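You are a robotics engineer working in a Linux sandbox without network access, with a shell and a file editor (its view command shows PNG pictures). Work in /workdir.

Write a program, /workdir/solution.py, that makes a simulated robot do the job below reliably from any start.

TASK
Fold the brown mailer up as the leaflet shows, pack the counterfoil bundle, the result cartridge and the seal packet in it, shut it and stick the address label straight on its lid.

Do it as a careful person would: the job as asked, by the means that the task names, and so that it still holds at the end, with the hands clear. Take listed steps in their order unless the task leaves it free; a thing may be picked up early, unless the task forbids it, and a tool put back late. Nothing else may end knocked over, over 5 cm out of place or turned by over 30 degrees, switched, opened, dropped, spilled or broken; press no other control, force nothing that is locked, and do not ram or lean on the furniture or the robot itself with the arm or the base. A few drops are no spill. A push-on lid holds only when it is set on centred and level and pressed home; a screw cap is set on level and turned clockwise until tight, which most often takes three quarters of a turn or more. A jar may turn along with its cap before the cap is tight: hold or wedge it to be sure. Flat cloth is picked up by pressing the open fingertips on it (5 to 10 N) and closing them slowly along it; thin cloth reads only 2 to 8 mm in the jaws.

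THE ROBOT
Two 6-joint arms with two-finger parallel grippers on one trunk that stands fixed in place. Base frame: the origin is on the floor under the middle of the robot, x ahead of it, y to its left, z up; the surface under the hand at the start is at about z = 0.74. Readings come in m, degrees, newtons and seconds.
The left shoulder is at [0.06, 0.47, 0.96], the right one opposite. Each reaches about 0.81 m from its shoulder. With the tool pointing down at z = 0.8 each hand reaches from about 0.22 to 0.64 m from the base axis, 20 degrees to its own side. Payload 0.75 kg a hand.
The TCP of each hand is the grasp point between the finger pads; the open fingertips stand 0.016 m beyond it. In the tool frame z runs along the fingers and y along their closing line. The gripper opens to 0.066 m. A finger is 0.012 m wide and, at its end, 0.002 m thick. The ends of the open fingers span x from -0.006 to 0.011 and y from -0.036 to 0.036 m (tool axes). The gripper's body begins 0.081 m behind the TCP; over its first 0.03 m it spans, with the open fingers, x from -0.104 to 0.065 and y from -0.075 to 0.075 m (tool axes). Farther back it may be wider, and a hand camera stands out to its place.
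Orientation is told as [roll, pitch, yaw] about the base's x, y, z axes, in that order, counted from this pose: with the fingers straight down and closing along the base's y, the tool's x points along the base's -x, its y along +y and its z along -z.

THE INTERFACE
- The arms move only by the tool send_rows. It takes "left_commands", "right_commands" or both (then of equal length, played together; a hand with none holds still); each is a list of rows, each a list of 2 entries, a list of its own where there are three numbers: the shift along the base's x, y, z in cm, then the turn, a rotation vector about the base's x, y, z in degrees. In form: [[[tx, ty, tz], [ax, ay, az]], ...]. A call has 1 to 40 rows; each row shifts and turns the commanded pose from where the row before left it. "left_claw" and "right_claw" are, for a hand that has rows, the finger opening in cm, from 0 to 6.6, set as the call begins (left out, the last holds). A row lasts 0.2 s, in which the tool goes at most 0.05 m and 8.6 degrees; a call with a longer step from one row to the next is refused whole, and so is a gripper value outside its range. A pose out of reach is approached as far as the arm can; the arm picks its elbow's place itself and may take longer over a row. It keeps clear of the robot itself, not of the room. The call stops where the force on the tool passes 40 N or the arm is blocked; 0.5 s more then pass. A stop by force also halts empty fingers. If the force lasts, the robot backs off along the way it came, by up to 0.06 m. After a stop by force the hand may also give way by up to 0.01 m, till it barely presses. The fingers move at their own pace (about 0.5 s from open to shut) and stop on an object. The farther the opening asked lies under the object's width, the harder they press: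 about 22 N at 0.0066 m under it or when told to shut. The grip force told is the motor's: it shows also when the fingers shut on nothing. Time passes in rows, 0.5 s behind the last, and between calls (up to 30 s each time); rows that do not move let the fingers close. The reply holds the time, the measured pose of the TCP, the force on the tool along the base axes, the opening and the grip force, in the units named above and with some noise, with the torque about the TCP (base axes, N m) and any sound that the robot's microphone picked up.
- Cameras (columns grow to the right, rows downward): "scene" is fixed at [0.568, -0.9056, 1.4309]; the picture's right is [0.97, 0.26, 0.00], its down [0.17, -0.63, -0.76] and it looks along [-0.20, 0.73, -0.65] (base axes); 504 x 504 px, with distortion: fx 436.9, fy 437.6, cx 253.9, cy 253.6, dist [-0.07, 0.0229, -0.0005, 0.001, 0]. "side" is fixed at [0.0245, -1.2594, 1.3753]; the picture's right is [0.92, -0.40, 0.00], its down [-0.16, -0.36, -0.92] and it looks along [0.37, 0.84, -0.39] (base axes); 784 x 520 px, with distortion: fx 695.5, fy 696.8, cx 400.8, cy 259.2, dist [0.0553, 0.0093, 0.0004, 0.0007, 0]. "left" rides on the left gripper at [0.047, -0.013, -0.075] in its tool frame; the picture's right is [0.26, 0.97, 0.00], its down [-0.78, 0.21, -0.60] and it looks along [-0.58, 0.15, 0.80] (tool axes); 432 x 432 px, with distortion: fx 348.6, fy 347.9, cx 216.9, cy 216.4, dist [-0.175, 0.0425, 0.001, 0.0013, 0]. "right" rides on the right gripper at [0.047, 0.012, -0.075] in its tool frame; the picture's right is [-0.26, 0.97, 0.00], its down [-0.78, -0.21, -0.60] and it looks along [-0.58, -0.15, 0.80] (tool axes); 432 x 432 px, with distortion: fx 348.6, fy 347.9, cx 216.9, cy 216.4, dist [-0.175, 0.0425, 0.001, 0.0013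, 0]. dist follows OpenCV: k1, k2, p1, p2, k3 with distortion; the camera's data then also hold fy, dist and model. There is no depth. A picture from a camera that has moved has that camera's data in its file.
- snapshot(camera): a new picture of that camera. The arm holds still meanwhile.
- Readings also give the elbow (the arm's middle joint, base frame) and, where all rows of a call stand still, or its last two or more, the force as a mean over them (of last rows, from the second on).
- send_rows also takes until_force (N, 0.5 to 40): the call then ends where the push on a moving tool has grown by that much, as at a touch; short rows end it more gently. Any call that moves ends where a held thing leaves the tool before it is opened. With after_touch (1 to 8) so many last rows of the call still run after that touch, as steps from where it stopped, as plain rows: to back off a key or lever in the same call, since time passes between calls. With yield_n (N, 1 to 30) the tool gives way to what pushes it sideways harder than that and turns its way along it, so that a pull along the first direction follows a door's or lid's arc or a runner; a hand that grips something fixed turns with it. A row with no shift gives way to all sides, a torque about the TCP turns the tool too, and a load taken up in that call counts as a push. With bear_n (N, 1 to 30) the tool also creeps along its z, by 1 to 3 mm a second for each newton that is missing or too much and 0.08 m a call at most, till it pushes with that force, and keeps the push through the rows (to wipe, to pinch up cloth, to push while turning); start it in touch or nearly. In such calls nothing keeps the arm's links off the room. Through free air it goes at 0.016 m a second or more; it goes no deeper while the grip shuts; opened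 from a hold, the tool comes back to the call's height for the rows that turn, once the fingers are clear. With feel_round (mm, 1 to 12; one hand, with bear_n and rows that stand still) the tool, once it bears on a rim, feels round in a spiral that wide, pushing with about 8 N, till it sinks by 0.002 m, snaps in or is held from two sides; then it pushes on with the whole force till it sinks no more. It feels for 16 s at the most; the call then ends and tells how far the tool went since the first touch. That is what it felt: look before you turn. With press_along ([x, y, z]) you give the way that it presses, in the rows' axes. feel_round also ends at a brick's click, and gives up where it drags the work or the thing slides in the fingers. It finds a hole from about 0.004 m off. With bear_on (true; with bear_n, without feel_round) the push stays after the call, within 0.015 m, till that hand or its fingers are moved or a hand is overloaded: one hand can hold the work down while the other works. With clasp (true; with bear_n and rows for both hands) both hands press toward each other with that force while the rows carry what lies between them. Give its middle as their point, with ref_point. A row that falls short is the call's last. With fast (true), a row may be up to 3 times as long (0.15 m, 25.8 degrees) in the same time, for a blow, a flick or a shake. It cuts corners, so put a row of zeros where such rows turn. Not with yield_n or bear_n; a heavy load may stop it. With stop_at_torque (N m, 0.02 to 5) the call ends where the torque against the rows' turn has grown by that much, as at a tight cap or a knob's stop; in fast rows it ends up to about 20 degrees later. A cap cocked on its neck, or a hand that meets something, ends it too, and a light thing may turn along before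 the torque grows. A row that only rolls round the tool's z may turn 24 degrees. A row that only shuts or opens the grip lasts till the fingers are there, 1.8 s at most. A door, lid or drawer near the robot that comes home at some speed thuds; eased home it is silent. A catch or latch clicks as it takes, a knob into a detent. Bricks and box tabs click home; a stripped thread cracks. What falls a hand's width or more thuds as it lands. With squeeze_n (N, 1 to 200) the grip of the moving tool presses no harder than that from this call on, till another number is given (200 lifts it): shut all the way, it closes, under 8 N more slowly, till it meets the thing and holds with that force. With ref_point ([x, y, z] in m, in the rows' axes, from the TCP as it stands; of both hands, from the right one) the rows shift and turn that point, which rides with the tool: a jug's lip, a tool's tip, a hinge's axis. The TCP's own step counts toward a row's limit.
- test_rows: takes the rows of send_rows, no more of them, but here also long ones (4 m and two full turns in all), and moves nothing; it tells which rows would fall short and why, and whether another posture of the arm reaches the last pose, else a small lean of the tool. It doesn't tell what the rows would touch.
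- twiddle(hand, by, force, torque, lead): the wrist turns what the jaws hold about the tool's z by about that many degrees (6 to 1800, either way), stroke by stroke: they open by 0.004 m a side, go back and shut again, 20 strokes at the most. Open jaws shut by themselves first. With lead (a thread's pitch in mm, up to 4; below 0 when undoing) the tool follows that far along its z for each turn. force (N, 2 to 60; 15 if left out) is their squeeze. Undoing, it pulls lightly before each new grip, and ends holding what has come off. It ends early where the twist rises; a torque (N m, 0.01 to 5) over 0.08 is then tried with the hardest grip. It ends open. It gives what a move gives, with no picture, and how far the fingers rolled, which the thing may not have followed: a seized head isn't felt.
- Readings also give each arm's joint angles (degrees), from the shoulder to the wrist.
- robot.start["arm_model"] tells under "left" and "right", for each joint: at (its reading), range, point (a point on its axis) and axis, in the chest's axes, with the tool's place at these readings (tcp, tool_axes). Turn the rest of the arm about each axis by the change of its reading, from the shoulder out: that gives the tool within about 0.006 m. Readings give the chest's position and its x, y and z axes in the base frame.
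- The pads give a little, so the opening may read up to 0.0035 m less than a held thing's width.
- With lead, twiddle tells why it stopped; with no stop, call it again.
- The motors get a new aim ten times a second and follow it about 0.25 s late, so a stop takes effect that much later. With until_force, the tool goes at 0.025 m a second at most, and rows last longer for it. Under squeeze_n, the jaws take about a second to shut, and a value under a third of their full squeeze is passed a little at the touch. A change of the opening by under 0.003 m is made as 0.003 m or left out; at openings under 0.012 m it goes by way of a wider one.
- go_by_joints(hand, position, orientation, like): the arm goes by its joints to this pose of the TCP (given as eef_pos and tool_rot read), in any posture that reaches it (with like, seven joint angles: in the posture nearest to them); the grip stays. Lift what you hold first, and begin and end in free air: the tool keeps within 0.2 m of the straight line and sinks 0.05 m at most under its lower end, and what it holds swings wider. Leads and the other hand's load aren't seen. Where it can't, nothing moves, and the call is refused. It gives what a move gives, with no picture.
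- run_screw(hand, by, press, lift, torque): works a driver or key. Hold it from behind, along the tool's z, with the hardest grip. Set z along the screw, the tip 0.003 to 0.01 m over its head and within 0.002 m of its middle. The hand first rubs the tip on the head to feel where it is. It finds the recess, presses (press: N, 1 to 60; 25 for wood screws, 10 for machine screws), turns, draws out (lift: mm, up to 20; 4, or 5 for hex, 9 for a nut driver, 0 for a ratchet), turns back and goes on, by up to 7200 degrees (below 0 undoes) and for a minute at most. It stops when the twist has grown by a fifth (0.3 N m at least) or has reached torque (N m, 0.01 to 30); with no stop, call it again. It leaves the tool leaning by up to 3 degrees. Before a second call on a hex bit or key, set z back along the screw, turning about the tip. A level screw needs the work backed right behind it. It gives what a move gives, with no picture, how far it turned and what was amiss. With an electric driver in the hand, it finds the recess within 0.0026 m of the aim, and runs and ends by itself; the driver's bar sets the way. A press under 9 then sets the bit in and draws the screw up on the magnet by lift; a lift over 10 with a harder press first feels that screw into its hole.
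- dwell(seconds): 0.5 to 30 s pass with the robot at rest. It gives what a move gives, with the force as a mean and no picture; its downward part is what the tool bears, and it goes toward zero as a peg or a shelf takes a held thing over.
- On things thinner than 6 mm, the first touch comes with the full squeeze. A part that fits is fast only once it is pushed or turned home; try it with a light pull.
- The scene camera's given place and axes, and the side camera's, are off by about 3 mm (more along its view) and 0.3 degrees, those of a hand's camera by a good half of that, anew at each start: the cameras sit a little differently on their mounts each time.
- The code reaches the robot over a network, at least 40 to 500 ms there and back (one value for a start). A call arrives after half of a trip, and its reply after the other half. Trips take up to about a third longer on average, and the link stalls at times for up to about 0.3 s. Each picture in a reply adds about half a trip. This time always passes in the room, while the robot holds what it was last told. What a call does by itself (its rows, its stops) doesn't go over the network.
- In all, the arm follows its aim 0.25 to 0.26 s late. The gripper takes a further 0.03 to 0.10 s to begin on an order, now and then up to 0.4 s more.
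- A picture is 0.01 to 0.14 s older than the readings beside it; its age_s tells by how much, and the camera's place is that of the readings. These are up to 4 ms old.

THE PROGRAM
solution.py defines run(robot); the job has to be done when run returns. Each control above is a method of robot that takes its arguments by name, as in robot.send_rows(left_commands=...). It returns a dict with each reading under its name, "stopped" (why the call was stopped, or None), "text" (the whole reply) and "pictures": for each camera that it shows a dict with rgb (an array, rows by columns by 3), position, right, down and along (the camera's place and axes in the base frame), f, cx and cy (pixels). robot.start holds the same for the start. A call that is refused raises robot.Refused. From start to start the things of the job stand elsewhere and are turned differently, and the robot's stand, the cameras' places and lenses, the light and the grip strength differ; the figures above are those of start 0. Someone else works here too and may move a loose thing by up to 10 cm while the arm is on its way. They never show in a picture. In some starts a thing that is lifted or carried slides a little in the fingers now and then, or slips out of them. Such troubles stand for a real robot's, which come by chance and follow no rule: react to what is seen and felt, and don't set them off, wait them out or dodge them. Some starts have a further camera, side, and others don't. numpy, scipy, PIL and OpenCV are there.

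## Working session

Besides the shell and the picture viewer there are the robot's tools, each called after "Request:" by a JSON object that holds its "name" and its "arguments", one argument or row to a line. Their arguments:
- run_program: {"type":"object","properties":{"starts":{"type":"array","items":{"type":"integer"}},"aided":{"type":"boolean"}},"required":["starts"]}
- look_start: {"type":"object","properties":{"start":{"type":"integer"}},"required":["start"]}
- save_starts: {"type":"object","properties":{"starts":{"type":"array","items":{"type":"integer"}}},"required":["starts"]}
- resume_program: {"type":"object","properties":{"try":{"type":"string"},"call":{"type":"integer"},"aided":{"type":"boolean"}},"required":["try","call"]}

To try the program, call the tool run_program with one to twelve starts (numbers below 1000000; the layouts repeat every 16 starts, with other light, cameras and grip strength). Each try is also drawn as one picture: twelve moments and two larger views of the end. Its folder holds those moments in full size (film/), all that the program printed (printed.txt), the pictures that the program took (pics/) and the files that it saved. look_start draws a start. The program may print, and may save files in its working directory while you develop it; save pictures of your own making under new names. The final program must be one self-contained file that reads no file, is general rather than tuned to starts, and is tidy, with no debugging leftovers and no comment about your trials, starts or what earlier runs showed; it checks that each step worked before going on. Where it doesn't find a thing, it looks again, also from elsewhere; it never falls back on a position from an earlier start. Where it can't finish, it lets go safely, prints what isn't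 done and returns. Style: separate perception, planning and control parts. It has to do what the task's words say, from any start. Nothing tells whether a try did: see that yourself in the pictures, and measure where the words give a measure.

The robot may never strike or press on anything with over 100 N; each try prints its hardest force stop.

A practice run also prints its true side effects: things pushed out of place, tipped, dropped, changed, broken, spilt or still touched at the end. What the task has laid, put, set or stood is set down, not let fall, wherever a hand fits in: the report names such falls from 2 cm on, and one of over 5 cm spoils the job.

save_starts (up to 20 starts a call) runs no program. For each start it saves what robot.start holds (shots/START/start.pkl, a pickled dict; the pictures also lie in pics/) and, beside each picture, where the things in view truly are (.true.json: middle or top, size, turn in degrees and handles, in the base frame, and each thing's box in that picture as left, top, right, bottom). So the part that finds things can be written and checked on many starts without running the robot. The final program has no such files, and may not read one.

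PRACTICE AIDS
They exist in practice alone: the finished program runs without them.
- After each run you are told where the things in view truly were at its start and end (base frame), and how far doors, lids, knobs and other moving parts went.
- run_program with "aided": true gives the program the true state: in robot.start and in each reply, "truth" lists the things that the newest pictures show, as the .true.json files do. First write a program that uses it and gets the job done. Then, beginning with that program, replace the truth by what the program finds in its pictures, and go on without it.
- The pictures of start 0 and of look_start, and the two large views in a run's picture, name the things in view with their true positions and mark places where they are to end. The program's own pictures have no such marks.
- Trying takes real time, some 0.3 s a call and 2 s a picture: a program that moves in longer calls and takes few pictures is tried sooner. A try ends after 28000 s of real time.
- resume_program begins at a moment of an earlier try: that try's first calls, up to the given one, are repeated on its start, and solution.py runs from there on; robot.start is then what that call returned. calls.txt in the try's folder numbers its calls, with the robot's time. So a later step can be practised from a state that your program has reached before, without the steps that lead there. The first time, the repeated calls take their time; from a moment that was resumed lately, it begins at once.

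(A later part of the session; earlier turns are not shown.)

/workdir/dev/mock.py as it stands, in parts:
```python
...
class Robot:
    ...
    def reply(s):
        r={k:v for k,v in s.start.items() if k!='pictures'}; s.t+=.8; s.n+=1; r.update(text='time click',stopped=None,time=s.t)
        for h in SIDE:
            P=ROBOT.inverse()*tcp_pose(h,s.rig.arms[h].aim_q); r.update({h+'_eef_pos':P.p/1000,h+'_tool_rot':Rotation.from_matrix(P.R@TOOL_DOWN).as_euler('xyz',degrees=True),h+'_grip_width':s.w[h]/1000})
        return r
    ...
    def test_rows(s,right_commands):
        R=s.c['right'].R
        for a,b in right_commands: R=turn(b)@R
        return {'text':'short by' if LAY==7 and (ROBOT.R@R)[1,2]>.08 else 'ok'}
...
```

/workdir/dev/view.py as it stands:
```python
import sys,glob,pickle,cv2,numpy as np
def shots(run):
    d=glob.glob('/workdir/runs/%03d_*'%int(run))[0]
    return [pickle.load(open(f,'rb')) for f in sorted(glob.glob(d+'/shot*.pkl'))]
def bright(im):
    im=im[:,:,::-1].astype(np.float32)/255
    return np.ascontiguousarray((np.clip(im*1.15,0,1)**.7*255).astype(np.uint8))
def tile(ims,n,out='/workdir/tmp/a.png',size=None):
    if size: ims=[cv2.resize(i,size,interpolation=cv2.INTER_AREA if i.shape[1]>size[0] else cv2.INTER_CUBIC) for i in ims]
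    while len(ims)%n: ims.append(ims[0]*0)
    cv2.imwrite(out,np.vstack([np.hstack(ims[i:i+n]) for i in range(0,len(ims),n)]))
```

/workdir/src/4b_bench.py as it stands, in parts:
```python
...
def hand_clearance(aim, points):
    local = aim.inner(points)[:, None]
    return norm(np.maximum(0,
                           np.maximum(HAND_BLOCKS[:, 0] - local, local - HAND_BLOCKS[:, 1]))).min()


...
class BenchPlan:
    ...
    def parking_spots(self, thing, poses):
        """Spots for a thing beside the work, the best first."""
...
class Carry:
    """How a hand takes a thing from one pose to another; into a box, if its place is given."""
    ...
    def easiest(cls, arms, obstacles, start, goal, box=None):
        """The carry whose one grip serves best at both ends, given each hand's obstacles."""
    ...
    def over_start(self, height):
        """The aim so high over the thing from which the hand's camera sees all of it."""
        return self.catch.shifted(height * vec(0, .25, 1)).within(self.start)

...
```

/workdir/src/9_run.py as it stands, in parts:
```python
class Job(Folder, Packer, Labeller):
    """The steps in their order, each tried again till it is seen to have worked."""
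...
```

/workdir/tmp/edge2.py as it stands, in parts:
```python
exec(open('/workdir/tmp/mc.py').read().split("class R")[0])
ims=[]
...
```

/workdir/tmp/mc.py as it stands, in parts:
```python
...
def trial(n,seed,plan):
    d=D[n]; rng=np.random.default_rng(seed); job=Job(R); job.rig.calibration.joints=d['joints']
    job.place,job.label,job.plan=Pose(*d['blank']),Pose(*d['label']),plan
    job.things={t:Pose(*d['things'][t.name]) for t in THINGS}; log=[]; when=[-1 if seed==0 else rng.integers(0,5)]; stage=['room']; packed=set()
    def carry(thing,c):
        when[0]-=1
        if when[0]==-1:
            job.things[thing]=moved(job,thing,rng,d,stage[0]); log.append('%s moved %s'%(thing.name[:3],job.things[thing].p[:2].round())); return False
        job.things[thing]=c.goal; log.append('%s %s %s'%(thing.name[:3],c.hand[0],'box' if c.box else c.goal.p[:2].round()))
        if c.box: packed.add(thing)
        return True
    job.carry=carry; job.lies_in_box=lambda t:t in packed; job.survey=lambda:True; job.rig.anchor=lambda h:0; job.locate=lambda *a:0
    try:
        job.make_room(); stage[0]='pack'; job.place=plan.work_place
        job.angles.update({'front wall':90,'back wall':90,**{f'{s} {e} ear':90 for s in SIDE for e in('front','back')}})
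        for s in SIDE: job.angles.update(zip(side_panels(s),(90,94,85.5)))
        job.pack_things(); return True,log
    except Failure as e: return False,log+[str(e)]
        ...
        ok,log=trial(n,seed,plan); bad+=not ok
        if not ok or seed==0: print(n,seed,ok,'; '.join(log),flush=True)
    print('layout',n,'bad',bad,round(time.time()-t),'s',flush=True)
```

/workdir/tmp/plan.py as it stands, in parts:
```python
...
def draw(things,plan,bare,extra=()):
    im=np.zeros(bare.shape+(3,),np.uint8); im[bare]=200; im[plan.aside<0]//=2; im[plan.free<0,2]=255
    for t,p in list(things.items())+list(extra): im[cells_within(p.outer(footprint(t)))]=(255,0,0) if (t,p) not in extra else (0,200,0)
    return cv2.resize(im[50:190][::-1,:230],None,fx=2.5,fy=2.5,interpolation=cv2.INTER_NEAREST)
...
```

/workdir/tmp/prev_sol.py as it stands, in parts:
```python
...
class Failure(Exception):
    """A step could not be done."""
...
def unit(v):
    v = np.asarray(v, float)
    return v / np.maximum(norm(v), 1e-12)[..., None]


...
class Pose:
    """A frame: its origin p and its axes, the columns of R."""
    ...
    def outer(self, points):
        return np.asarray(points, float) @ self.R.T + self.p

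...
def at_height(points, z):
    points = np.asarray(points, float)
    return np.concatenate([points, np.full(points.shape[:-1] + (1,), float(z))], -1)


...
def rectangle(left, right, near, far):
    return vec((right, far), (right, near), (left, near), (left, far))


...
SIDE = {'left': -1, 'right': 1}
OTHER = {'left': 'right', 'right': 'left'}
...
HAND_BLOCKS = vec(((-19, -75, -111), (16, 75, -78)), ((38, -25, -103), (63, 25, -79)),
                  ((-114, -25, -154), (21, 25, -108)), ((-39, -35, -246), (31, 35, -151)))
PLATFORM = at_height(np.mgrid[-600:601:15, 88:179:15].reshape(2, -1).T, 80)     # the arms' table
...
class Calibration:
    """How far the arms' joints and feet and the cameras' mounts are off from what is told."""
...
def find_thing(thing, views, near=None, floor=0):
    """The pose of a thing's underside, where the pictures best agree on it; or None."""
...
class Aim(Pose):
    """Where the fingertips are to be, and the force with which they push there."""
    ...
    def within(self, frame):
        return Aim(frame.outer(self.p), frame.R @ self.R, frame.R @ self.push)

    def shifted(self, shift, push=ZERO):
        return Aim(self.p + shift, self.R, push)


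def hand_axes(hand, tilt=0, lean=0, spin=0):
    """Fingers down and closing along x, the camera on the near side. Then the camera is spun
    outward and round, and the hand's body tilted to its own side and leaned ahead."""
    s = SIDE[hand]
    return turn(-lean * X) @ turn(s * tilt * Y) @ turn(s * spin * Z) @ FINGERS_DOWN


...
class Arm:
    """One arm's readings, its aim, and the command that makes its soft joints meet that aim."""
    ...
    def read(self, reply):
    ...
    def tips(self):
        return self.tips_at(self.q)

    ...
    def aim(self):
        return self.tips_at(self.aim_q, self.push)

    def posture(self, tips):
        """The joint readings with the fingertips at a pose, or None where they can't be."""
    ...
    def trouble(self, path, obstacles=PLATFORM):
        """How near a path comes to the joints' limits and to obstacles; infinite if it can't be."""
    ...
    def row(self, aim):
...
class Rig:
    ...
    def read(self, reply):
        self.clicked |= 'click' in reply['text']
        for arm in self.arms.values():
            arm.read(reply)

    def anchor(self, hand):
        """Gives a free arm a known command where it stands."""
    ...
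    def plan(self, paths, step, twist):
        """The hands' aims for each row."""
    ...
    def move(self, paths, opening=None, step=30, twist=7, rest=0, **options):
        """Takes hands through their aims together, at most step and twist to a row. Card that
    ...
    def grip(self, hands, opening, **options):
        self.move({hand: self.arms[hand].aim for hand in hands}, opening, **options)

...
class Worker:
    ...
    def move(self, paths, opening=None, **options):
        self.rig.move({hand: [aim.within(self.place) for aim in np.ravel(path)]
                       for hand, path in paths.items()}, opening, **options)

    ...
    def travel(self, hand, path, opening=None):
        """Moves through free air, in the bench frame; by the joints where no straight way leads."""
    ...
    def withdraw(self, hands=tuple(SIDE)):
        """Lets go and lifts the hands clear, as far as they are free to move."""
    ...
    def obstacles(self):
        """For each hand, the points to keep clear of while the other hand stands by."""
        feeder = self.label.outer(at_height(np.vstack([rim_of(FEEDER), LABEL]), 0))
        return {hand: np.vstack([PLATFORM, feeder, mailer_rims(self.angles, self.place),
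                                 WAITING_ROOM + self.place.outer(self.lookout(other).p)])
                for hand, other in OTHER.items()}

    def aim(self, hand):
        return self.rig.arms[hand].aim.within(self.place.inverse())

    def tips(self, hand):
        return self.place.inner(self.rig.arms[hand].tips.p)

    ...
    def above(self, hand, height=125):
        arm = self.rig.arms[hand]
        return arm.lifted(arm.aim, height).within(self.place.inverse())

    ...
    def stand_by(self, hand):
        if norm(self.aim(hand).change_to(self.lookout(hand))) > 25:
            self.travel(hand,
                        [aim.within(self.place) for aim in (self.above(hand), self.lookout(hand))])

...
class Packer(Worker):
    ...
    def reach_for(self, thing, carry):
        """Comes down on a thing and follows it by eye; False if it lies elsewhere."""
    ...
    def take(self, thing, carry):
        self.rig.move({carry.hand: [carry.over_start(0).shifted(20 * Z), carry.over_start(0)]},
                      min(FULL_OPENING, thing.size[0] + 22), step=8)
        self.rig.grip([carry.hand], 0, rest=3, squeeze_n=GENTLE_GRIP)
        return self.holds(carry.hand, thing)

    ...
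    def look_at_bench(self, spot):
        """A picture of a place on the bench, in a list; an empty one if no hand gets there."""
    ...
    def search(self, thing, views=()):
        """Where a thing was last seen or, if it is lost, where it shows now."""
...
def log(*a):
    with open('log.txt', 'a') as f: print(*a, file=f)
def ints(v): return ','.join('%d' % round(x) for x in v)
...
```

```bash
cd /workdir; sed -n '/^40[5-9] /,/^419 /p' runs/097_start138/log.txt | cut -c1-130; cat > tmp/t138.py <<'E'
exec(open('/workdir/dev/lib.py').read())
f=open('/workdir/runs/097_start138/tape.pkl','rb')
while True:
    try: n,r=pickle.load(f)
    except EOFError: break
    if n in (418,420,432,460):
        print(n,[l for l in r['text'].split('\n') if 'reach' in l], r['left_eef_pos'], r['left_tool_rot'], r['left_joint angles'])
        a=Arm('left',Calibration(),r); print(a.tips.p.round(),a.tips.R.round(2),hand_clearance(a.tips,PLATFORM))
        for lo,hi in HAND_BLOCKS:
            c=a.tips.outer(np.array(list(product(*zip(lo,hi))))); print(c.min(0).round(),c.max(0).round())
E
python3 tmp/t138.py; sed -n 1,40p dev/coll.py
```

```text
406  SEE ag0.80 err -0.8,0.6,-0.1 
407 travel |L -296,-134,81 e0,0,0 F1,1,1 w66 | 
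   .. find_thing ('counte', '-283,257,-78')
409 travel |L -283,-130,36 e1,3,0 F-2,-3,1 w66 | cb=-248,218,8,-168,0
   .. find_thing ('counte', '-247,220,-77')
411 rise |L -283,-131,126 e1,1,1 F-1,1,-3 w66 |R 260,-22,129 e1,1,-1 F0,0,2 w66 | 
412 locate |L -263,-24,128 e-1,-2,-3 F-1,-4,1 w66 |R 261,-23,129 e1,1,-1 F-1,1,2 w66 | 
414  SEE ag0.78 err -1.0,0.4,-0.2 
415 travel |L -263,-24,128 e-1,-2,-2 F-1,-2,1 w66 | 
416 travel |L -224,-163,80 e-2,-1,-1 F-3,-2,0 w66 | 
   .. find_thing ('counte', '-248,219,-77')
418 travel |L -228,-163,62 e6,3,26 F1,1,2 w66 | 
   !! ["left hand out of reach, approached as far as the arm can: row 1 (row 1: the arm would meet the robot's body; s"]
   .. find_thing ('counte', '-248,219,-78')
420 take |L -229,-163,61 e13,4,55 F1,1,3 w66 | 
   !! ["left hand out of reach, approached as far as the arm can: row 1 (row 1: the arm would meet the robot's body; s"]
421 take |L -228,-163,61 e13,5,55 F0,0,2 w0 | 
422 release |L -228,-163,61 e13,5,55 F0,-1,1 w52 | 
423 release |L -227,-162,140 e14,5,55 F1,0,-4 w52 | 
424 rise |L -228,-163,180 e14,5,55 F0,1,-3 w52 |R 262,-21,129 e2,2,-1 F0,1,2 w66 | 
425 locate |L -249,-17,184 e13,5,54 F-1,-4,-1 w66 |R 262,-24,128 e2,0,-2 F-1,1,-1 w66 | 
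428  SEE ag0.80 err -0.7,0.7,-0.1 
429 travel |L -249,-17,184 e0,0,0 F1,2,0 w66 | 
430 travel |L -225,-163,80 e-1,0,-1 F0,0,1 w66 | 
   .. find_thing ('counte', '-249,219,-78')
432 travel |L -228,-165,65 e7,1,29 F0,0,1 w66 | 
   !! ["left hand out of reach, approached as far as the arm can: row 1 (row 1: the arm would meet the robot's body; s"]
   .. find_thing ('counte', '-248,219,-78')
434 take |L -228,-165,64 e14,2,58 F-1,-1,1 w66 | 
   !! ["left hand out of reach, approached as far as the arm can: row 1 (row 1: the arm would meet the robot's body; s"]
435 take |L -228,-166,64 e13,2,58 F1,1,1 w1 | 
436 release |L -228,-166,64 e13,2,58 F-1,0,1 w52 | 
437 release |L -226,-161,144 e16,6,59 F-1,0,-4 w52 | 
438 rise |L -225,-162,184 e16,6,59 F1,0,-2 w52 |R 262,-24,129 e2,0,-1 F0,-1,1 w66 | 
439 locate |L -248,-18,186 e14,4,56 F-1,-4,0 w66 |R 262,-25,127 e2,-2,-3 F1,-2,2 w66 | 
442  SEE ag0.81 err -0.5,0.6,-0.2 
443 travel |L -248,-18,186 e0,0,0 F1,1,-1 w66 | 
444 travel |L -225,-162,82 e-1,1,1 F1,0,1 w66 | 
   .. find_thing ('counte', '-249,218,-77')
446 travel |L -229,-164,63 e6,3,27 F0,0,2 w66 | 
   !! ["left hand out of reach, approached as far as the arm can: row 1 (row 1: the arm would meet the robot's body; s"]
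   .. find_thing ('counte', '-249,219,-78')
448 take |L -229,-164,63 e13,4,57 F1,1,2 w66 | 
   !! ["left hand out of reach, approached as far as the arm can: row 1 (row 1: the arm would meet the robot's body; s"]
449 take |L -230,-165,62 e12,3,56 F0,0,1 w0 | 
450 release |L -230,-165,62 e12,3,56 F0,1,1 w53 | 
451 release |L -228,-162,142 e14,6,57 F0,0,-3 w53 | 
452 rise |L -229,-164,183 e13,4,58 F0,1,-3 w53 |R 261,-23,130 e1,0,-1 F0,1,2 w66 | 
453 locate |L -248,-20,186 e13,2,56 F-2,-4,0 w66 |R 261,-22,129 e1,1,-1 F-1,2,1 w66 | 
456  SEE ag0.79 err -0.6,0.6,-0.2 
457 travel |L -248,-20,186 e0,0,0 F0,3,0 w66 | 
458 travel |L -226,-164,81 e-3,0,0 F0,1,1 w66 | 
   .. find_thing ('counte', '-248,219,-78')
460 travel |L -227,-164,66 e7,2,30 F1,1,2 w66 | 
   !! ["left hand out of reach, approached as far as the arm can: row 1 (row 1: the arm would meet the robot's body; s"]
   !! Stopped ('a move fell short',) ['carry', 'reach_for', 'travel', 'move', 'send']
461 withdraw |L -228,-165,66 e7,1,30 F0,-1,3 w66 | 
462 withdraw |R 261,-22,129 e1,1,-1 F0,2,1 w66 | 
463 withdraw |L -227,-161,86 e8,3,30 F0,0,-4 w66 | 
464 withdraw |R 272,-24,148 e3,-1,0 F-1,-1,-3 w66 | 
465 withdraw |L -228,-161,156 e7,2,31 F1,-1,-4 w66 | 
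467 travel |L -228,-161,157 e0,0,0 F0,1,-1 w66 | 
468 travel |L -263,-21,130 e-2,0,-1 F-1,-4,1 w66 | 
469 withdraw |R 272,-24,149 e3,0,1 F-1,3,-3 w66 | 
471 withdraw |L -263,-21,130 e-2,0,-1 F-1,-5,1 w66 | 
473 withdraw |R 272,-24,149 e0,0,0 F-1,2,-1 w66 | 
475 rise |L -263,-21,129 e0,0,-1 F0,-1,2 w66 |R 272,-23,147 e0,0,-1 F1,1,2 w66 | 
476 locate |L -262,-22,129 e-1,0,-1 F-1,-5,1 w66 |R 258,-23,129 e-2,0,-1 F0,2,3 w66 | 
478  SEE ag0.79 err -0.9,0.6,-0.1 
479 travel |L -262,-22,129 e-1,0,-1 F-3,-4,0 w66 | 
480 travel |L -226,-165,78 e-2,-2,-3 F-4,-4,0 w66 | 
   .. find_thing ('counte', '-249,219,-77')
482 travel |L -225,-165,66 e10,1,30 F1,0,2 w66 | 
   !! ["left hand out of reach, approached as far as the arm can: row 1 (row 1: the arm would meet the robot's body; s"]
   !! Stopped ('a move fell short',) ['carry', 'reach_for', 'travel', 'move', 'send']
483 withdraw |L -225,-165,66 e9,1,30 F1,0,2 w66 | 
484 withdraw |R 258,-23,129 e-2,0,-1 F1,1,2 w66 | 
485 withdraw |L -226,-161,86 e9,3,31 F0,0,-4 w66 | 
486 withdraw |R 270,-24,148 e1,-1,0 F-1,-1,-4 w66 | 
487 withdraw |L -227,-160,156 e9,3,31 F0,0,-3 w66 | 
489 travel |L -227,-159,156 e0,1,0 F0,1,-1 w66 | 
490 travel |L -261,-22,129 e0,0,-1 F-1,-4,1 w66 | 
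491 withdraw |R 271,-24,148 e1,-1,0 F-1,0,-4 w66 | 
493 withdraw |L -261,-22,129 e0,0,-1 F-1,-4,0 w66 | 
495 withdraw |R 271,-25,148 e0,0,0 F-1,3,0 w66 | 
497 rise |L -261,-22,130 e0,0,0 F0,1,1 w66 |R 271,-24,149 e0,1,1 F0,-1,2 w66 | 
498 locate |L -261,-22,130 e1,0,0 F-1,-5,0 w66 |R 260,-23,131 e0,0,0 F0,1,3 w66 | 
500  SEE ag0.77 err -0.8,0.3,-0.2 
501 travel |L -261,-22,130 e1,0,0 F-1,-4,0 w66 | 
502 travel |L -226,-165,80 e-2,-2,-1 F-2,-1,1 w66 | 
   .. find_thing ('counte', '-248,219,-77')
504 travel |L -228,-166,67 e6,0,31 F0,0,2 w66 | 
   !! ["left hand out of reach, approached as far as the arm can: row 1 (row 1: the arm would meet the robot's body; s"]
   .. find_thing ('counte', '-248,219,-78')
506 take |L -229,-166,67 e13,2,61 F1,1,1 w66 | 
   !! ["left hand out of reach, approached as far as the arm can: row 1 (row 1: the arm would meet the robot's body; s"]
507 take |L -229,-166,65 e12,1,59 F0,0,1 w0 | 
508 release |L -230,-166,65 e12,1,59 F0,0,0 w52 | 
509 release |L -227,-163,143 e15,5,58 F1,0,-4 w52 | 
510 rise |L -228,-164,183 e13,4,58 F1,0,-3 w52 |R 260,-23,131 e0,-1,1 F-1,2,3 w66 | 
511 locate |L -249,-19,187 e13,3,57 F-1,-4,0 w66 |R 260,-24,128 e0,-1,-2 F-1,3,0 w66 | 
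514  SEE ag0.79 err -0.6,0.6,-0.1 
515 travel |L -249,-19,187 e0,0,0 F1,1,-1 w66 | 
516 travel |L -223,-163,81 e0,0,0 F1,0,3 w66 | 
   .. find_thing ('counte', '-248,219,-78')
518 travel |L -227,-164,64 e7,2,28 F0,0,2 w66 | 
   !! ["left hand out of reach, approached as far as the arm can: row 1 (row 1: the arm would meet the robot's body; s"]
   .. find_thing ('counte', '-248,219,-77')
520 take |L -227,-164,64 e15,4,58 F0,1,2 w66 | 
   !! ["left hand out of reach, approached as far as the arm can: row 1 (row 1: the arm would meet the robot's body; s"]
521 take |L -228,-165,62 e14,3,56 F0,0,1 w0 | 
522 release |L -228,-165,62 e14,3,56 F0,1,1 w52 | 
523 release |L -228,-163,143 e14,5,58 F1,0,-4 w52 | 
EXC Failure('"pack" did not work in 8 tries') [('f', 2480), ('pack_things', 2359), ('insist', 1354)]
418 ["left hand out of reach, approached as far as the arm can: row 1 (row 1: the arm would meet the robot's body; short by 0.003 m and 0.0 degrees)"] [0.223, 0.2401, 0.8184] [8.1, -0.1, 103.3] [49.6, 8.5, 0.0, 132.1, 10.5, 43.6, 144.9]
[-236.  222.   63.] [[ 0.97  0.23  0.03]
 [ 0.23 -0.96 -0.14]
 [-0.    0.14 -0.99]] 66.60742022722803
[-275.  156.  129.] [-205.  313.  183.]
[-208.  217.  137.] [-171.  274.  168.]
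[-357.  186.  166.] [-213.  272.  219.]
[-289.  200.  207.] [-202.  296.  311.]
420 ["left hand out of reach, approached as far as the arm can: row 1 (row 1: the arm would meet the robot's body; short by 0.005 m and 0.0 degrees)"] [0.2229, 0.2405, 0.8175] [8.1, 0.0, 103.2] [49.5, 8.6, 0.0, 132.3, 10.5, 43.4, 144.8]
[-236.  222.   62.] [[ 0.97  0.23  0.03]
 [ 0.23 -0.96 -0.14]
 [-0.    0.14 -0.99]] 65.70034147463167
[-275.  156.  128.] [-206.  313.  182.]
[-208.  217.  136.] [-172.  274.  167.]
[-358.  186.  165.] [-213.  272.  218.]
[-290.  200.  206.] [-203.  296.  310.]
432 ["left hand out of reach, approached as far as the arm can: row 1 (row 1: the arm would meet the robot's body; short by 0.007 m and 0.0 degrees)"] [0.2214, 0.2397, 0.8215] [8.1, 0.3, 103.0] [49.8, 7.8, 0.0, 132.3, 10.6, 43.9, 144.8]
[-235.  220.   66.] [[ 0.97  0.22  0.04]
 [ 0.22 -0.96 -0.14]
 [ 0.01  0.14 -0.99]] 69.38176651610502
[-274.  154.  132.] [-206.  311.  186.]
[-208.  215.  141.] [-171.  272.  172.]
[-357.  185.  168.] [-213.  270.  222.]
[-290.  198.  210.] [-203.  294.  314.]
460 ["left hand out of reach, approached as far as the arm can: row 1 (row 1: the arm would meet the robot's body; short by 0.009 m and 0.0 degrees)"] [0.2218, 0.2391, 0.8228] [8.1, 0.1, 102.8] [49.9, 7.7, 0.0, 132.0, 10.4, 44.4, 144.9]
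[-235.  220.   67.] [[ 0.98  0.22  0.03]
 [ 0.22 -0.97 -0.14]
 [ 0.    0.14 -0.99]] 70.74379217939985
[-273.  155.  134.] [-205.  312.  187.]
[-206.  216.  142.] [-170.  273.  173.]
[-356.  186.  170.] [-212.  270.  223.]
[-288.  199.  211.] [-202.  295.  315.]
exec(open('/workdir/dev/kin.py').read()); exec(open('/workdir/dev/box.py').read())
def cs(a): return np.cos(np.radians(a)),np.sin(np.radians(a))
def frustum(z0,x0,y0,z1,x1,y1,ds=3):
    P=[]
    for t in np.linspace(0,1,int(abs(z1-z0)/ds)+2):
        x=np.array(x0)*(1-t)+np.array(x1)*t; y=np.array(y0)*(1-t)+np.array(y1)*t
        X,Y=np.meshgrid(np.linspace(*x,int(abs(x[1]-x[0])/ds)+2),np.linspace(*y,int(abs(y[1]-y[0])/ds)+2)); m=np.ones(X.shape,bool)
        if 0<t<1: m[1:-1,1:-1]=0
        P.append(np.c_[X[m],Y[m],X[m]*0+z0+(z1-z0)*t])
    return np.vstack(P)
def block(x,y,z): return frustum(z[0],x,y,z[1],x,y,4)
FING=np.vstack([frustum(16,(-1,9),(0,2.5),-42,(-26,28),(0,26)),block((-26,28),(0,26),(-42,-62))])
BODY={'rail':block((-15,20),(-75,75),(-62,-95)),'plate':block((-30,35),(-50,50),(-81,-95)),'cam':block((42,67),(-25,25),(-63,-87)),'dummy':block((-110,-72),(-23,23),(-92,-138)),'motor':block((-72,25),(-25,25),(-95,-135)),'wrist':block((-35,35),(-35,35),(-135,-230))}
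def parts(w):
    d=dict(BODY); d['f+']=FING+[0,w/2,0]; d['f-']=FING*[1,-1,1]-[0,w/2,0]; return d
def polydist(Q,poly):
    poly=np.array(poly,float); a=poly; b=np.roll(poly,-1,0); e=b-a; d=Q[:,None,:2]-a
    t=np.clip((d*e).sum(2)/(e*e).sum(1),0,1); dist=np.linalg.norm(d-t[...,None]*e,axis=2).min(1)
    with np.errstate(all='ignore'): ins=(((a[:,1]>Q[:,1:2])!=(b[:,1]>Q[:,1:2]))&(Q[:,:1]<a[:,0]+e[:,0]*(Q[:,1:2]-a[:,1])/e[:,1])).sum(1)%2==1
    return np.hypot(np.where(ins,0,dist),Q[:,2])-1.5
def cloud(p,R,w,skip=0): return {k:(v[v[:,2]<=16-skip]-[4,0,16])@R.T+p for k,v in parts(w).items()}
def clear(p,R,w,ang,skip=12,lim=8):
    """p: tip centre (mm, mailer frame). returns near misses"""
    Fr=panel_frames(ang); out=[]
    for k,P in cloud(p,R,w,skip).items():
        if P[:,2].min()<lim: out.append((P[:,2].min(),k,'table'))
        for n,(A,t) in Fr.items():
            Q=(P-t)@A; Q=Q[abs(Q[:,2])<lim+1.5]
            if len(Q):
                d=polydist(Q,CARD[n][3]).min()
                if d<lim: out.append((d,k,n))
    return sorted(out)
def show(c): return ' '.join('%s/%s:%.0f'%(k,n,d) for d,k,n in c)
MM=rz(-90); OO=vec(.39,0,.74)
def joints(h,p,R):
    R=MM@R; q=ik(h,OO+MM@p/1000-R@vec(.004,0,.016),R)
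    return None if q is None else q.round()
from scipy.spatial import cKDTree
def apart(a,b): return cKDTree(np.vstack(list(cloud(*a).values()))).query(np.vstack(list(cloud(*b).values()))[::3],distance_upper_bound=30)[0].min()
def nearest(a,b):
```

```bash
cd /workdir; grep -H "out of reach" runs/0[6789]*/log.txt | sed -E 's/runs.//; s/.log.txt: +!!//; s/out of reach, approached as far as the arm can//' | cut -c1-110 | uniq -c | head -20; grep -n "test_rows" dev/*.py | cut -c1-260 | head -5; cat > dev/x5.py <<'E'
def run(robot):
    job=Job(robot); rig=job.rig
    for h in SIDE: rig.anchor(h)
    out=[]
    for h in ('left',):
      s=SIDE[h]; arm=rig.arms[h]
      for spin in (-103,-60,0,60,90,130,180):
        for x in (120,236,330,420):
          for lean in (0,):
            try: job.travel(h,[Aim((s*x,330,100),hand_axes(h,0,lean,spin))])
            except Failure as e: print(spin,x,e); rig.anchor(h); continue
            res=[]
            for z in (100,60,30,6):
                a=copy(arm); path=[]
                try:
                    pts=[Aim((s*x,330,z),hand_axes(h,0,lean,spin))]+[Aim((s*x,y,z),hand_axes(h,0,lean,spin)) for y in range(310,150,-5)]
                    pts=[p for p in pts if a.posture(p) is not None]
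                    rows=[[part.tolist() for part in a.row(p)] for p in pts]
                except Failure as e: print(e); continue
                t=robot.test_rows(**{h+'_commands':rows})['text']
                m=re.search(r'row (\d+): ([^;]*); short by ([\d.]+)',t)
                if m:
                    p=pts[int(m[1])-1].shifted(1000*float(m[3])*Y); q=arm.posture(p)
                    res.append('z%d y%d %s cl%d q%s'%(z,p.p[1],m[2][-8:],hand_clearance(p,PLATFORM),None if q is None else ints(q[1:3]))); out.append((h,p.p,p.R,m[2]))
                else: res.append('z%d free to %d'%(z,pts[-1].p[1]))
            log(spin,x,res)
    pickle.dump(out,open('probe.pkl','wb')); print(t[:600])
E
./build x5
```

```text
      1 064_start0 ['left hand : row 3 (row 3: the arm would meet the other arm; shor']
      1 064_start0 ['left hand : row 1 (row 1: the arm would meet the other arm; shor']
      1 064_start8 ['left hand : row 6 (row 6: the arm would meet the other arm; shor']
      1 064_start8 ['left hand : row 1 (row 1: the arm would meet the other arm; shor']
      1 068_start14 ["right hand : row 13 (row 13: the arm would meet the robot's body"]
      1 068_start14 ["right hand : row 12 (row 12: the arm would meet the robot's body"]
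      1 068_start14 ["right hand : row 13 (row 13: the arm would meet the robot's body"]
      3 069_start7 ["right hand : row 2 (row 2: the arm would meet the robot's body; "]
      1 085_start32 ['left hand : row 3 (row 3: joint 2 at its end (1 is at the should']
     12 097_start138 ["left hand : row 1 (row 1: the arm would meet the robot's body; s"]
dev/e3.py:5:    log(robot.test_rows(left_commands=[[[1,0,0],[0,0,0]]])['text'])
dev/e3.py:6:    log(robot.test_rows(left_commands=[[[100,0,0],[0,0,0]]])['text'])
dev/e3.py:7:    log(robot.test_rows(left_commands=[[[-5,-20,0],[0,0,0]],[[-5,-10,0],[0,0,0]]])['text'])
dev/mock.py:62:    def test_rows(s,right_commands):
dev/x8.py:9:        t=tape.robot.test_rows(left_commands=rows)['text']; m=re.findall(r'row 2: the arm would meet the other arm; short by ([0-9.]+) m',t)
```

Request:
{"name": "run_program", "arguments": {
  "starts": [4],
  "aided": true
}}

```text
start 4: the program ran to its end; ended at 71 s after 142 calls; force stops 0; side effects: none; picture: runs/098_start4/film.png
truly, at the start (base frame, m): brown mailer middle [0.381, 0.169, 0.741], turned -94.0 degrees; counterfoil bundle middle [0.297, 0.482, 0.748], turned -121.0 degrees; brown mailer inside top [0.385, 0.169, 0.743], turned -94.0 degrees; result cartridge middle [0.515, 0.362, 0.748], turned -143.0 degrees; seal packet middle [0.553, 0.476, 0.748], turned -101.0 degrees; address label middle [0.508, -0.284, 0.815], turned -94.0 degrees; brown mailer right front ear middle [0.292, 0.067, 0.741], turned to -0.0 degrees (shut 90.0, open 0.0); brown mailer right wall top middle [0.37, 0.012, 0.741], turned to -0.0 degrees (shut 90.0, open 0.0); brown mailer right outer wall middle [0.373, 0.048, 0.741], turned to -0.0 degrees (shut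 90.0, open 0.0); brown mailer right inner wall middle [0.368, -0.022, 0.741], turned to -0.0 degrees (shut 90.0, open 0.0); brown mailer front wall middle [0.298, 0.175, 0.741], turned to 0.0 degrees (shut 90.0, open 0.0); brown mailer right back ear middle [0.456, 0.056, 0.741], turned to 0.0 degrees (shut 90.0, open 0.0); brown mailer left inner wall middle [0.395, 0.36, 0.741], turned to -0.0 degrees (shut 90.0, open 0.0); brown mailer back wall middle [0.465, 0.163, 0.741], turned to -0.0 degrees (shut 90.0, open 0.0); brown mailer left wall top middle [0.393, 0.325, 0.741], turned to -0.0 degrees (shut 90.0, open 0.0); brown mailer left outer wall middle [0.39, 0.29, 0.741], turned to -0.0 degrees (shut 90.0, open 0.0)
truly, at the end (base frame, m): brown mailer middle [0.381, 0.169, 0.741], turned -94.0 degrees; counterfoil bundle middle [0.297, 0.482, 0.748], turned -121.0 degrees; brown mailer inside top [0.385, 0.169, 0.743], turned -94.0 degrees; result cartridge middle [0.515, 0.362, 0.748], turned -143.0 degrees; seal packet middle [0.553, 0.476, 0.748], turned -101.0 degrees; address label middle [0.508, -0.284, 0.815], turned -94.0 degrees; brown mailer left inner wall middle [0.395, 0.36, 0.741], turned to -0.0 degrees (shut 90.0, open 0.0); brown mailer left wall top middle [0.393, 0.325, 0.741], turned to -0.0 degrees (shut 90.0, open 0.0); brown mailer left front ear middle [0.307, 0.282, 0.741], turned to -0.0 degrees (shut 90.0, open 0.0); brown mailer left outer wall middle [0.39, 0.29, 0.741], turned to -0.0 degrees (shut 90.0, open 0.0); brown mailer right front ear middle [0.292, 0.067, 0.741], turned to -0.0 degrees (shut 90.0, open 0.0); brown mailer right wall top middle [0.37, 0.012, 0.741], turned to -0.0 degrees (shut 90.0, open 0.0); brown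 mailer right outer wall middle [0.373, 0.048, 0.741], turned to -0.0 degrees (shut 90.0, open 0.0); brown mailer right inner wall middle [0.368, -0.022, 0.741], turned to -0.0 degrees (shut 90.0, open 0.0); brown mailer left back ear middle [0.471, 0.27, 0.741], turned to 0.0 degrees (shut 90.0, open 0.0); brown mailer front wall middle [0.298, 0.175, 0.741], turned to 0.0 degrees (shut 90.0, open 0.0)
truly, parts that move: brown mailer right front ear turns from 90 (shut) to 0 (open) degrees: -0 at the start, -0 to -0 on the way, -0 at the end; brown mailer right wall top turns from 90 (shut) to 0 (open) degrees: -0 at the start, -0 to -0 on the way, -0 at the end; brown mailer right outer wall turns from 90 (shut) to 0 (open) degrees: -0 at the start, -0 to -0 on the way, -0 at the end; brown mailer right inner wall turns from 90 (shut) to 0 (open) degrees: -0 at the start, -0 to -0 on the way, -0 at the end; brown mailer front wall turns from 90 (shut) to 0 (open) degrees: 0 at the start, 0 to 0 on the way, 0 at the end; brown mailer right back ear turns from 90 (shut) to 0 (open) degrees: 0 at the start, 0 to 0 on the way, 0 at the end; brown mailer left inner wall turns from 90 (shut) to 0 (open) degrees: -0 at the start, -0 to -0 on the way, -0 at the end; brown mailer back wall turns from 90 (shut) to 0 (open) degrees: -0 at the start, -0 to -0 on the way, -0 at the end
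left hand would fall short: row 8, 9, 10, 11, 12, 13, 14, 15, 16, 17, 18, 19, 20, 21, 22, 23, 24, 25, 26, 27, 28, 29, 30, 31, 32, 33 (row 8: the arm would meet the robot's body; short by 0.003 m and 0.0 degrees; no clear posture reaches the last pose from here)
```

```bash
cd /workdir; cat runs/098*/log.txt | tr -d "'\"[]"; cat runs/098*/printed.txt
```

```text
-103 120 z100 y329 ther arm cl122 q25,96, z60 y315 ther arm cl83 q28,100, z30 y239 ts body cl28 q26,111, z6 y242 ts body cl4 q29,111
-103 236 z100 free to 155, z60 y225 ts body cl58 q7,134, z30 y240 ts body cl28 q14,133, z6 y242 ts body cl4 q18,133
-103 330 z100 free to 155, z60 y228 ts body cl58 q-3,148, z30 y241 ts body cl28 q6,147, z6 y242 ts body cl4 q12,147
-103 420 z100 y220 ts body cl98 q-21,154, z60 y234 ts body cl58 q-9,155, z30 y243 ts body cl28 q1,155, z6 y247 ts body cl4 q8,154
-60 120 z100 y326 ther arm cl123 q25,96, z60 y314 ther arm cl85 q28,100, z30 y235 ts body cl28 q26,111, z6 y240 ts body cl4 q29,111
-60 236 z100 free to 155, z60 y219 ts body cl58 q7,135, z30 y238 ts body cl28 q14,133, z6 y240 ts body cl4 q18,133
-60 330 z100 free to 155, z60 y224 ts body cl58 q-3,148, z30 y239 ts body cl28 q6,147, z6 y240 ts body cl4 q12,147
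-60 420 z100 y215 ts body cl98 q-22,155, z60 y230 ts body cl58 q-9,155, z30 y239 ts body cl28 q1,155, z6 y240 ts body cl4 q8,155
0 120 z100 y328 ther arm cl131 q26,94, z60 y317 ther arm cl96 q29,98, z30 y195 ts body cl28 q24,114, z6 y201 ts body cl5 q28,114
0 236 z100 free to 155, z60 y185 ts body cl58 q5,138, z30 y198 ts body cl28 q11,137, z6 y201 ts body cl5 q17,137
0 330 z100 free to 155, z60 y189 ts body cl58 q-6,152, z30 y199 ts body cl28 q2,152, z6 y228 ts body cl5 q11,148
0 420 z100 y178 ts body cl98 q-30,160, z60 y205 ts body cl59 q-13,159, z30 y219 ts body cl29 q-1,158, z6 y229 ts body cl5 q7,157
60 120 z100 y332 ther arm cl127 q26,93, z60 y322 ther arm cl91 q29,97, z30 y234 ts body cl28 q26,110, z6 y240 ts body cl4 q30,109
60 236 z100 free to 155, z60 y220 ts body cl58 q8,133, z30 y238 ts body cl28 q14,132, z6 y241 ts body cl4 q19,132
60 330 z100 free to 155, z60 y224 ts body cl58 q-2,147, z30 y239 ts body cl28 q6,146, z6 y240 ts body cl4 q12,146
60 420 z100 y205 ts body cl98 q-23,156, z60 y225 ts body cl58 q-9,156, z30 y240 ts body cl28 q1,154, z6 y241 ts body cl4 q8,155
90 120 z100 y332 ther arm cl125 q26,93, z60 y321 ther arm cl89 q29,97, z30 y235 ts body cl28 q26,110, z6 y238 ts body cl4 q30,110
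90 236 z100 free to 155, z60 y224 ts body cl58 q8,133, z30 y236 ts body cl28 q14,133, z6 y237 ts body cl4 q19,133
90 330 z100 free to 155, z60 y225 ts body cl58 q-2,147, z30 y236 ts body cl28 q6,147, z6 y237 ts body cl4 q12,147
90 420 z100 y215 ts body cl98 q-22,155, z60 y234 ts body cl58 q-8,155, z30 y243 ts body cl28 q1,154, z6 y244 ts body cl4 q8,154
130 120 z100 y332 ther arm cl129 q26,94, z60 y320 ther arm cl92 q29,98, z30 y238 ts body cl28 q26,110, z6 y243 ts body cl4 q30,109
130 236 z100 free to 155, z60 y223 ts body cl58 q8,134, z30 y239 ts body cl28 q14,133, z6 y242 ts body cl4 q19,132
130 330 z100 free to 155, z60 y225 ts body cl58 q-3,148, z30 y241 ts body cl28 q6,147, z6 y242 ts body cl4 q12,147
130 420 z100 y220 ts body cl97 q-21,154, z60 y233 ts body cl58 q-9,155, z30 y240 ts body cl28 q1,155, z6 y242 ts body cl4 q8,155
180 120 z100 y331 ther arm cl133 q25,95, z60 y191 ts body cl58 q19,114, z30 y204 ts body cl28 q24,114, z6 y209 ts body cl12 q28,114
180 236 z100 free to 155, z60 y194 ts body cl58 q5,138, z30 y205 ts body cl29 q11,137, z6 y208 ts body cl11 q16,137
180 330 z100 y160 ts body cl98 q-20,154, z60 y195 ts body cl58 q-7,153, z30 y207 ts body cl29 q2,152, z6 y208 ts body cl11 q9,153
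180 420 z100 y210 ts body cl98 q-24,156, z60 y249 ts body cl77 q-7,153, z30 y272 ts body cl58 q4,150, z6 y283 ts body cl34 q11,148
left hand would fall short: row 8, 9, 10, 11, 12, 13, 14, 15, 16, 17, 18, 19, 20, 21, 22, 23, 24, 25, 26, 27, 28, 29, 30, 31, 32, 33 (row 8: the arm would meet the robot's body; short by 0.003 m and 0.0 degrees; no clear posture reaches the last pose from here)
```

```bash
cd /workdir; ./ed 1 <<'E'
PLATFORM = at_height(
=====
KNUCKLES = at_height(rectangle(-26, 22, -57, 57), -60)      # where the open fingers are widest
PLATFORM = at_height(
E
./ed 4b <<'E'
class BenchPlan:
=====
def best_tug(arms, obstacles, top):
    """The hand, and its path, to drag a thing by its top toward where it is easy to grip."""
    def path(hand, lean, spin):
        spot = Aim(top + 2 * Z, hand_axes(hand, 0, lean, spin))
        way = unit((320 * SIDE[hand], 400, top[2]) - top)
        return [spot.shifted(along * way + z * Z, -force * Z) for along, z, force in (
            (6, 75, 0), (6, 12, 0), (6, 0, 5), (60, 0, 5), (60, 12, 0), (60, 75, 0))]

    costs = {(hand, lean, spin):
             arms[hand].trouble(path(hand, lean, spin), obstacles[hand]) + (lean / 30)**2
             for hand, lean, spin in product(SIDE, range(-50, 21, 10), (0, 180))}
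    best = min(costs, key=costs.get)
    if costs[best] == np.inf:
        raise Failure('a thing to pack lies out of reach')
    return best[0], path(*best)


class BenchPlan:
#####
            path = [carry.over_start(75), carry.over_start(0)] + carry.path()
=====
            path = [carry.over_start(75), carry.over_start(0)] + carry.path()
            if min(aim.outer(KNUCKLES)[:, 1].min() for aim in path[1:]) < PLATFORM[:, 1].max() + 9:
                continue
E
./ed 5 <<'E'
        if not stop and max(map(float, re.findall(r'short by ([\d.]+) m', reply['text'])),
                            default=0) > .008:
=====
        short = max(map(float, re.findall(r'short by ([\d.]+) m', reply['text'])), default=0)
        if not stop and (short > .008 or 'would meet' in reply['text']):
E
./ed 7 <<'E'
    def carry(self, thing, carry):
.....
        caught = self.take(thing, carry)
=====
    def draw_out(self, thing):
        """Drags a thing away from where the fingers cannot get round it."""
        pose = self.search(thing)
        hand, path = best_tug(self.rig.arms, self.obstacles(), pose.p + thing.size[2] * Z)
        self.stand_by(OTHER[hand])
        self.travel(hand, [self.above(hand).within(self.place), path[0]], 12)
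        self.rig.move({hand: path[1:]}, step=6)
        self.things[thing] = None
        self.search(thing, self.look_at_bench(path[-1].p[:2]))

    def carry(self, thing, carry):
        """Moves a thing as planned; False if it was not found there or not caught."""
        try:
            if not self.reach_for(thing, carry):
                return False
            caught = self.take(thing, carry)
        except Stopped:
            self.withdraw()
            self.draw_out(thing)
            return False
#####
        views, visited = list(views), []
        while not self.things[thing]:
=====
        views, visited = list(views), []
        self.things[thing] = self.things[thing] or find_thing(thing, views[-1:])
        while not self.things[thing]:
#####
        for spot in self.plan.parking_spots(thing, lying):
=====
        if not Carry.easiest(arms, now, pose, pose):
            self.draw_out(thing)
            return False
        for spot in self.plan.parking_spots(thing, lying):
E
python3 - <<'E'
s=open('/workdir/tmp/mc.py').read()
s=s.replace("    job.carry=carry;","""    def draw(thing):
        p=job.things[thing]; h,path=best_tug(job.rig.arms,job.obstacles(),p.p+thing.size[2]*Z); job.things[thing]=Pose(p.p+path[-1].p-path[0].p,p.R); log.append('TUG %s %s'%(h[0],job.things[thing].p[:2].round()))
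    job.draw_out=draw; job.keep_in_place=lambda:0; job.slide_to=lambda g,t:0
    job.carry=carry;""").replace("if not ok or seed==0:","if not ok or 'TUG' in ''.join(log):")
open('/workdir/tmp/mc.py','w').write(s)
E
cat > dev/x5.py <<'E'
def flaps(job): raise Failure('enough')
Job.flaps=flaps
E
./res 097_start138 pack_things "x4 x5"
```

```text
== pack_things at call 314
```

Request:
{"name": "resume_program", "arguments": {
  "try": "097_start138",
  "call": 314,
  "aided": true
}}

```text
start 138: the program ran to its end; ended at 1066 s after 175 calls; force stops 0; side effects: none; picture: runs/099_start138/film.png
truly, at the start (base frame, m): brown mailer middle [0.316, -0.02, 0.741], turned -115.0 degrees; counterfoil bundle middle [0.254, 0.283, 0.748], turned 102.0 degrees; brown mailer inside top [0.32, -0.022, 0.743], turned -115.0 degrees; result cartridge middle [0.361, 0.35, 0.748], turned 107.0 degrees; seal packet middle [0.476, 0.249, 0.748], turned 10.0 degrees; address label middle [0.409, -0.392, 0.815], turned -93.0 degrees; brown mailer right back ear middle [0.346, -0.153, 0.741], turned to 0.0 degrees (shut 90.0, open 0.0); brown mailer back wall middle [0.393, -0.056, 0.741], turned to -0.0 degrees (shut 90.0, open 0.0); brown mailer right outer wall middle [0.265, -0.13, 0.741], turned to -0.0 degrees (shut 90.0, open 0.0); brown mailer right wall top middle [0.25, -0.163, 0.741], turned to -0.0 degrees (shut 90.0, open 0.0); brown mailer right lid wing middle [0.424, -0.182, 0.741], turned to 0.0 degrees (shut 90.0, open 0.0); brown mailer lid middle [0.467, -0.09, 0.741], turned to -0.0 degrees (shut 90.0, open 0.0); brown mailer right front ear middle [0.196, -0.083, 0.741], turned to -0.0 degrees (shut 90.0, open 0.0); brown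 mailer front wall middle [0.24, 0.015, 0.741], turned to 0.0 degrees (shut 90.0, open 0.0); brown mailer right inner wall middle [0.235, -0.194, 0.741], turned to -0.0 degrees (shut 90.0, open 0.0); brown mailer left inner wall middle [0.397, 0.154, 0.741], turned to -0.0 degrees (shut 90.0, open 0.0)
truly, at the end (base frame, m): brown mailer middle [0.38, 0.004, 0.741], turned -91.0 degrees; counterfoil bundle middle [0.383, 0.005, 0.768], turned -2.0 degrees; brown mailer inside top [0.384, 0.004, 0.743], turned -91.0 degrees; result cartridge middle [0.383, 0.033, 0.751], turned -4.0 degrees; seal packet middle [0.382, -0.02, 0.751], turned -2.0 degrees; address label middle [0.409, -0.392, 0.815], turned -93.0 degrees; brown mailer right lid wing middle [0.43, -0.098, 0.856], turned to 0.1 degrees (shut 90.0, open 0.0); brown mailer right wall top middle [0.378, -0.081, 0.806], turned to 93.3 degrees (shut 90.0, open 0.0); brown mailer right front ear middle [0.349, -0.08, 0.773], turned to 89.4 degrees (shut 90.0, open 0.0); brown mailer right outer wall middle [0.378, -0.084, 0.774], turned to 89.6 degrees (shut 90.0, open 0.0); brown mailer right inner wall middle [0.378, -0.077, 0.774], turned to 86.1 degrees (shut 90.0, open 0.0); brown mailer right back ear middle [0.407, -0.081, 0.773], turned to 89.4 degrees (shut 90.0, open 0.0); brown mailer left lid wing middle [0.435, 0.104, 0.856], turned to 0.1 degrees (shut 90.0, open 0.0); brown mailer lid middle [0.433, 0.003, 0.856], turned to -0.0 degrees (shut 90.0, open 0.0); brown mailer left wall top middle [0.382, 0.089, 0.806], turned to 94.8 degrees (shut 90.0, open 0.0); brown mailer tuck flap middle [0.434, 0.003, 0.935], turned to -0.0 degrees (shut 90.0, open 0.0)
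truly, parts that move: brown mailer right back ear turns from 90 (shut) to 0 (open) degrees: 0 at the start, 0 to 172 on the way, 89.4 at the end; brown mailer back wall turns from 90 (shut) to 0 (open) degrees: -0 at the start, -0 to 89.4 on the way, 89.4 at the end; brown mailer right outer wall turns from 90 (shut) to 0 (open) degrees: -0 at the start, -0 to 90.5 on the way, 89.6 at the end; brown mailer right wall top turns from 90 (shut) to 0 (open) degrees: -0 at the start, -0.1 to 99.2 on the way, 93.3 at the end; brown mailer right lid wing turns from 90 (shut) to 0 (open) degrees: 0 at the start, 0 to 0.1 on the way, 0.1 at the end; brown mailer lid turns from 90 (shut) to 0 (open) degrees: -0 at the start, -0 to -0 on the way, -0 at the end; brown mailer right front ear turns from 90 (shut) to 0 (open) degrees: -0 at the start, -24.9 to 172 on the way, 89.4 at the end; brown mailer front wall turns from 90 (shut) to 0 (open) degrees: 0 at the start, 0 to 145.4 on the way, 89.4 at the end
```

```bash
cd /workdir; W=130 ./st 099_start138 pack_things | tail -28; grep draw_out runs/099*/log.txt | cut -c1-120; ./build x4; (timeout 550 python3 tmp/mc.py "[10,12,4,6,5]" 25 690 > tmp/mcA.txt 2>&1 &  timeout 550 python3 tmp/mc.py "[14,13,0,7,11]" 25 690 > tmp/mcB.txt 2>&1; wait); cat tmp/mcA.txt tmp/mcB.txt | cut -c1-230
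```

```text
399  SEE ag0.77 err -1.7,0.5,-0.2 
407  SEE ag0.79 err -1.6,0.9,-0.1 
   .. find_thing ('counte', '-283,256,-78')
410 travel |L -284,-129,36 e2,3,0 F-2,-2,1 w66 | cb=-248,218,8,-168,0
   .. find_thing ('counte', '-247,220,-77')
415  SEE ag0.79 err -1.7,0.8,-0.1 
418 draw_out |L -265,-112,94 e0,0,1 F0,0,-4 w12 | cb=-248,224,8,-168,0
   .. find_thing ('counte', '-243,225,-78')
425  SEE ag0.77 err -1.4,0.3,-0.1 fw~89
   .. find_thing ('counte', '-243,228,-78')
435  SEE ag0.77 err -1.5,0.7,-0.1 
   .. find_thing ('counte', '-243,228,-77')
445  SEE ag0.78 err -1.5,0.2,-0.1 
   .. find_thing ('counte', '-243,227,-78')
455  SEE ag0.79 err -1.5,0.6,-0.1 
458 draw_out |L -263,-103,94 e-1,2,1 F1,1,-3 w12 | cb=-252,236,8,-167,0
   .. find_thing ('counte', '-248,240,-76')
465  SEE ag0.78 err -1.6,0.5,-0.1 
   .. find_thing ('counte', '-251,238,-77')
   .. find_thing ('counte', '-252,238,-77')
474 put_down |L -167,-5,32 e-1,-1,0 F-4,-4,2 w46 | cb=-170,380,34,86,7
476  SEE ag0.84 err -2.8,1.5,-0.1 
   .. slide_in_grip 1.5
478 put_down |L -2,1,47 e1,-1,-1 F0,1,1 w46 | cb=-1,3,48,87,7
479 put_down |L -2,2,26 e1,0,1 F-4,-2,5 w44 | cb=-1,3,28,89,1
485  SEE ag0.79 err -1.4,0.8,-0.1 
== flaps at call 488
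EXC Failure('enough') [('f', 2519), ('flaps', 2537)]
418 draw_out |L -265,-112,94 e0,0,1 F0,0,-4 w12 | cb=-248,224,8,-168,0
428 draw_out |L -263,-106,93 e-1,1,0 F-1,0,-4 w12 | 
438 draw_out |L -265,-103,94 e-1,2,1 F0,0,-4 w12 | 
448 draw_out |L -265,-105,93 e-2,0,0 F1,1,-5 w12 | 
458 draw_out |L -263,-103,94 e-1,2,1 F1,1,-3 w12 | cb=-252,236,8,-167,0
```

```bash
cd /workdir; ./ed 4b <<'E'
        spot = Aim(top + 2 * Z, hand_axes
=====
        spot = Aim(top, hand_axes
#####
(6, 0, 5), (60, 0, 5)
=====
(6, 0, 7), (60, 0, 7)
E
./ed 7 <<'E'
        self.rig.move({hand: path[1:]}, step=6)
=====
        self.rig.move({hand: path[1:3]}, step=6)
        self.rig.move({hand: path[3]}, step=5)
        self.rig.move({hand: path[4:]}, step=15)
E
./res 097_start138 pack_things "x4 x5"
```

```text
== pack_things at call 314
```

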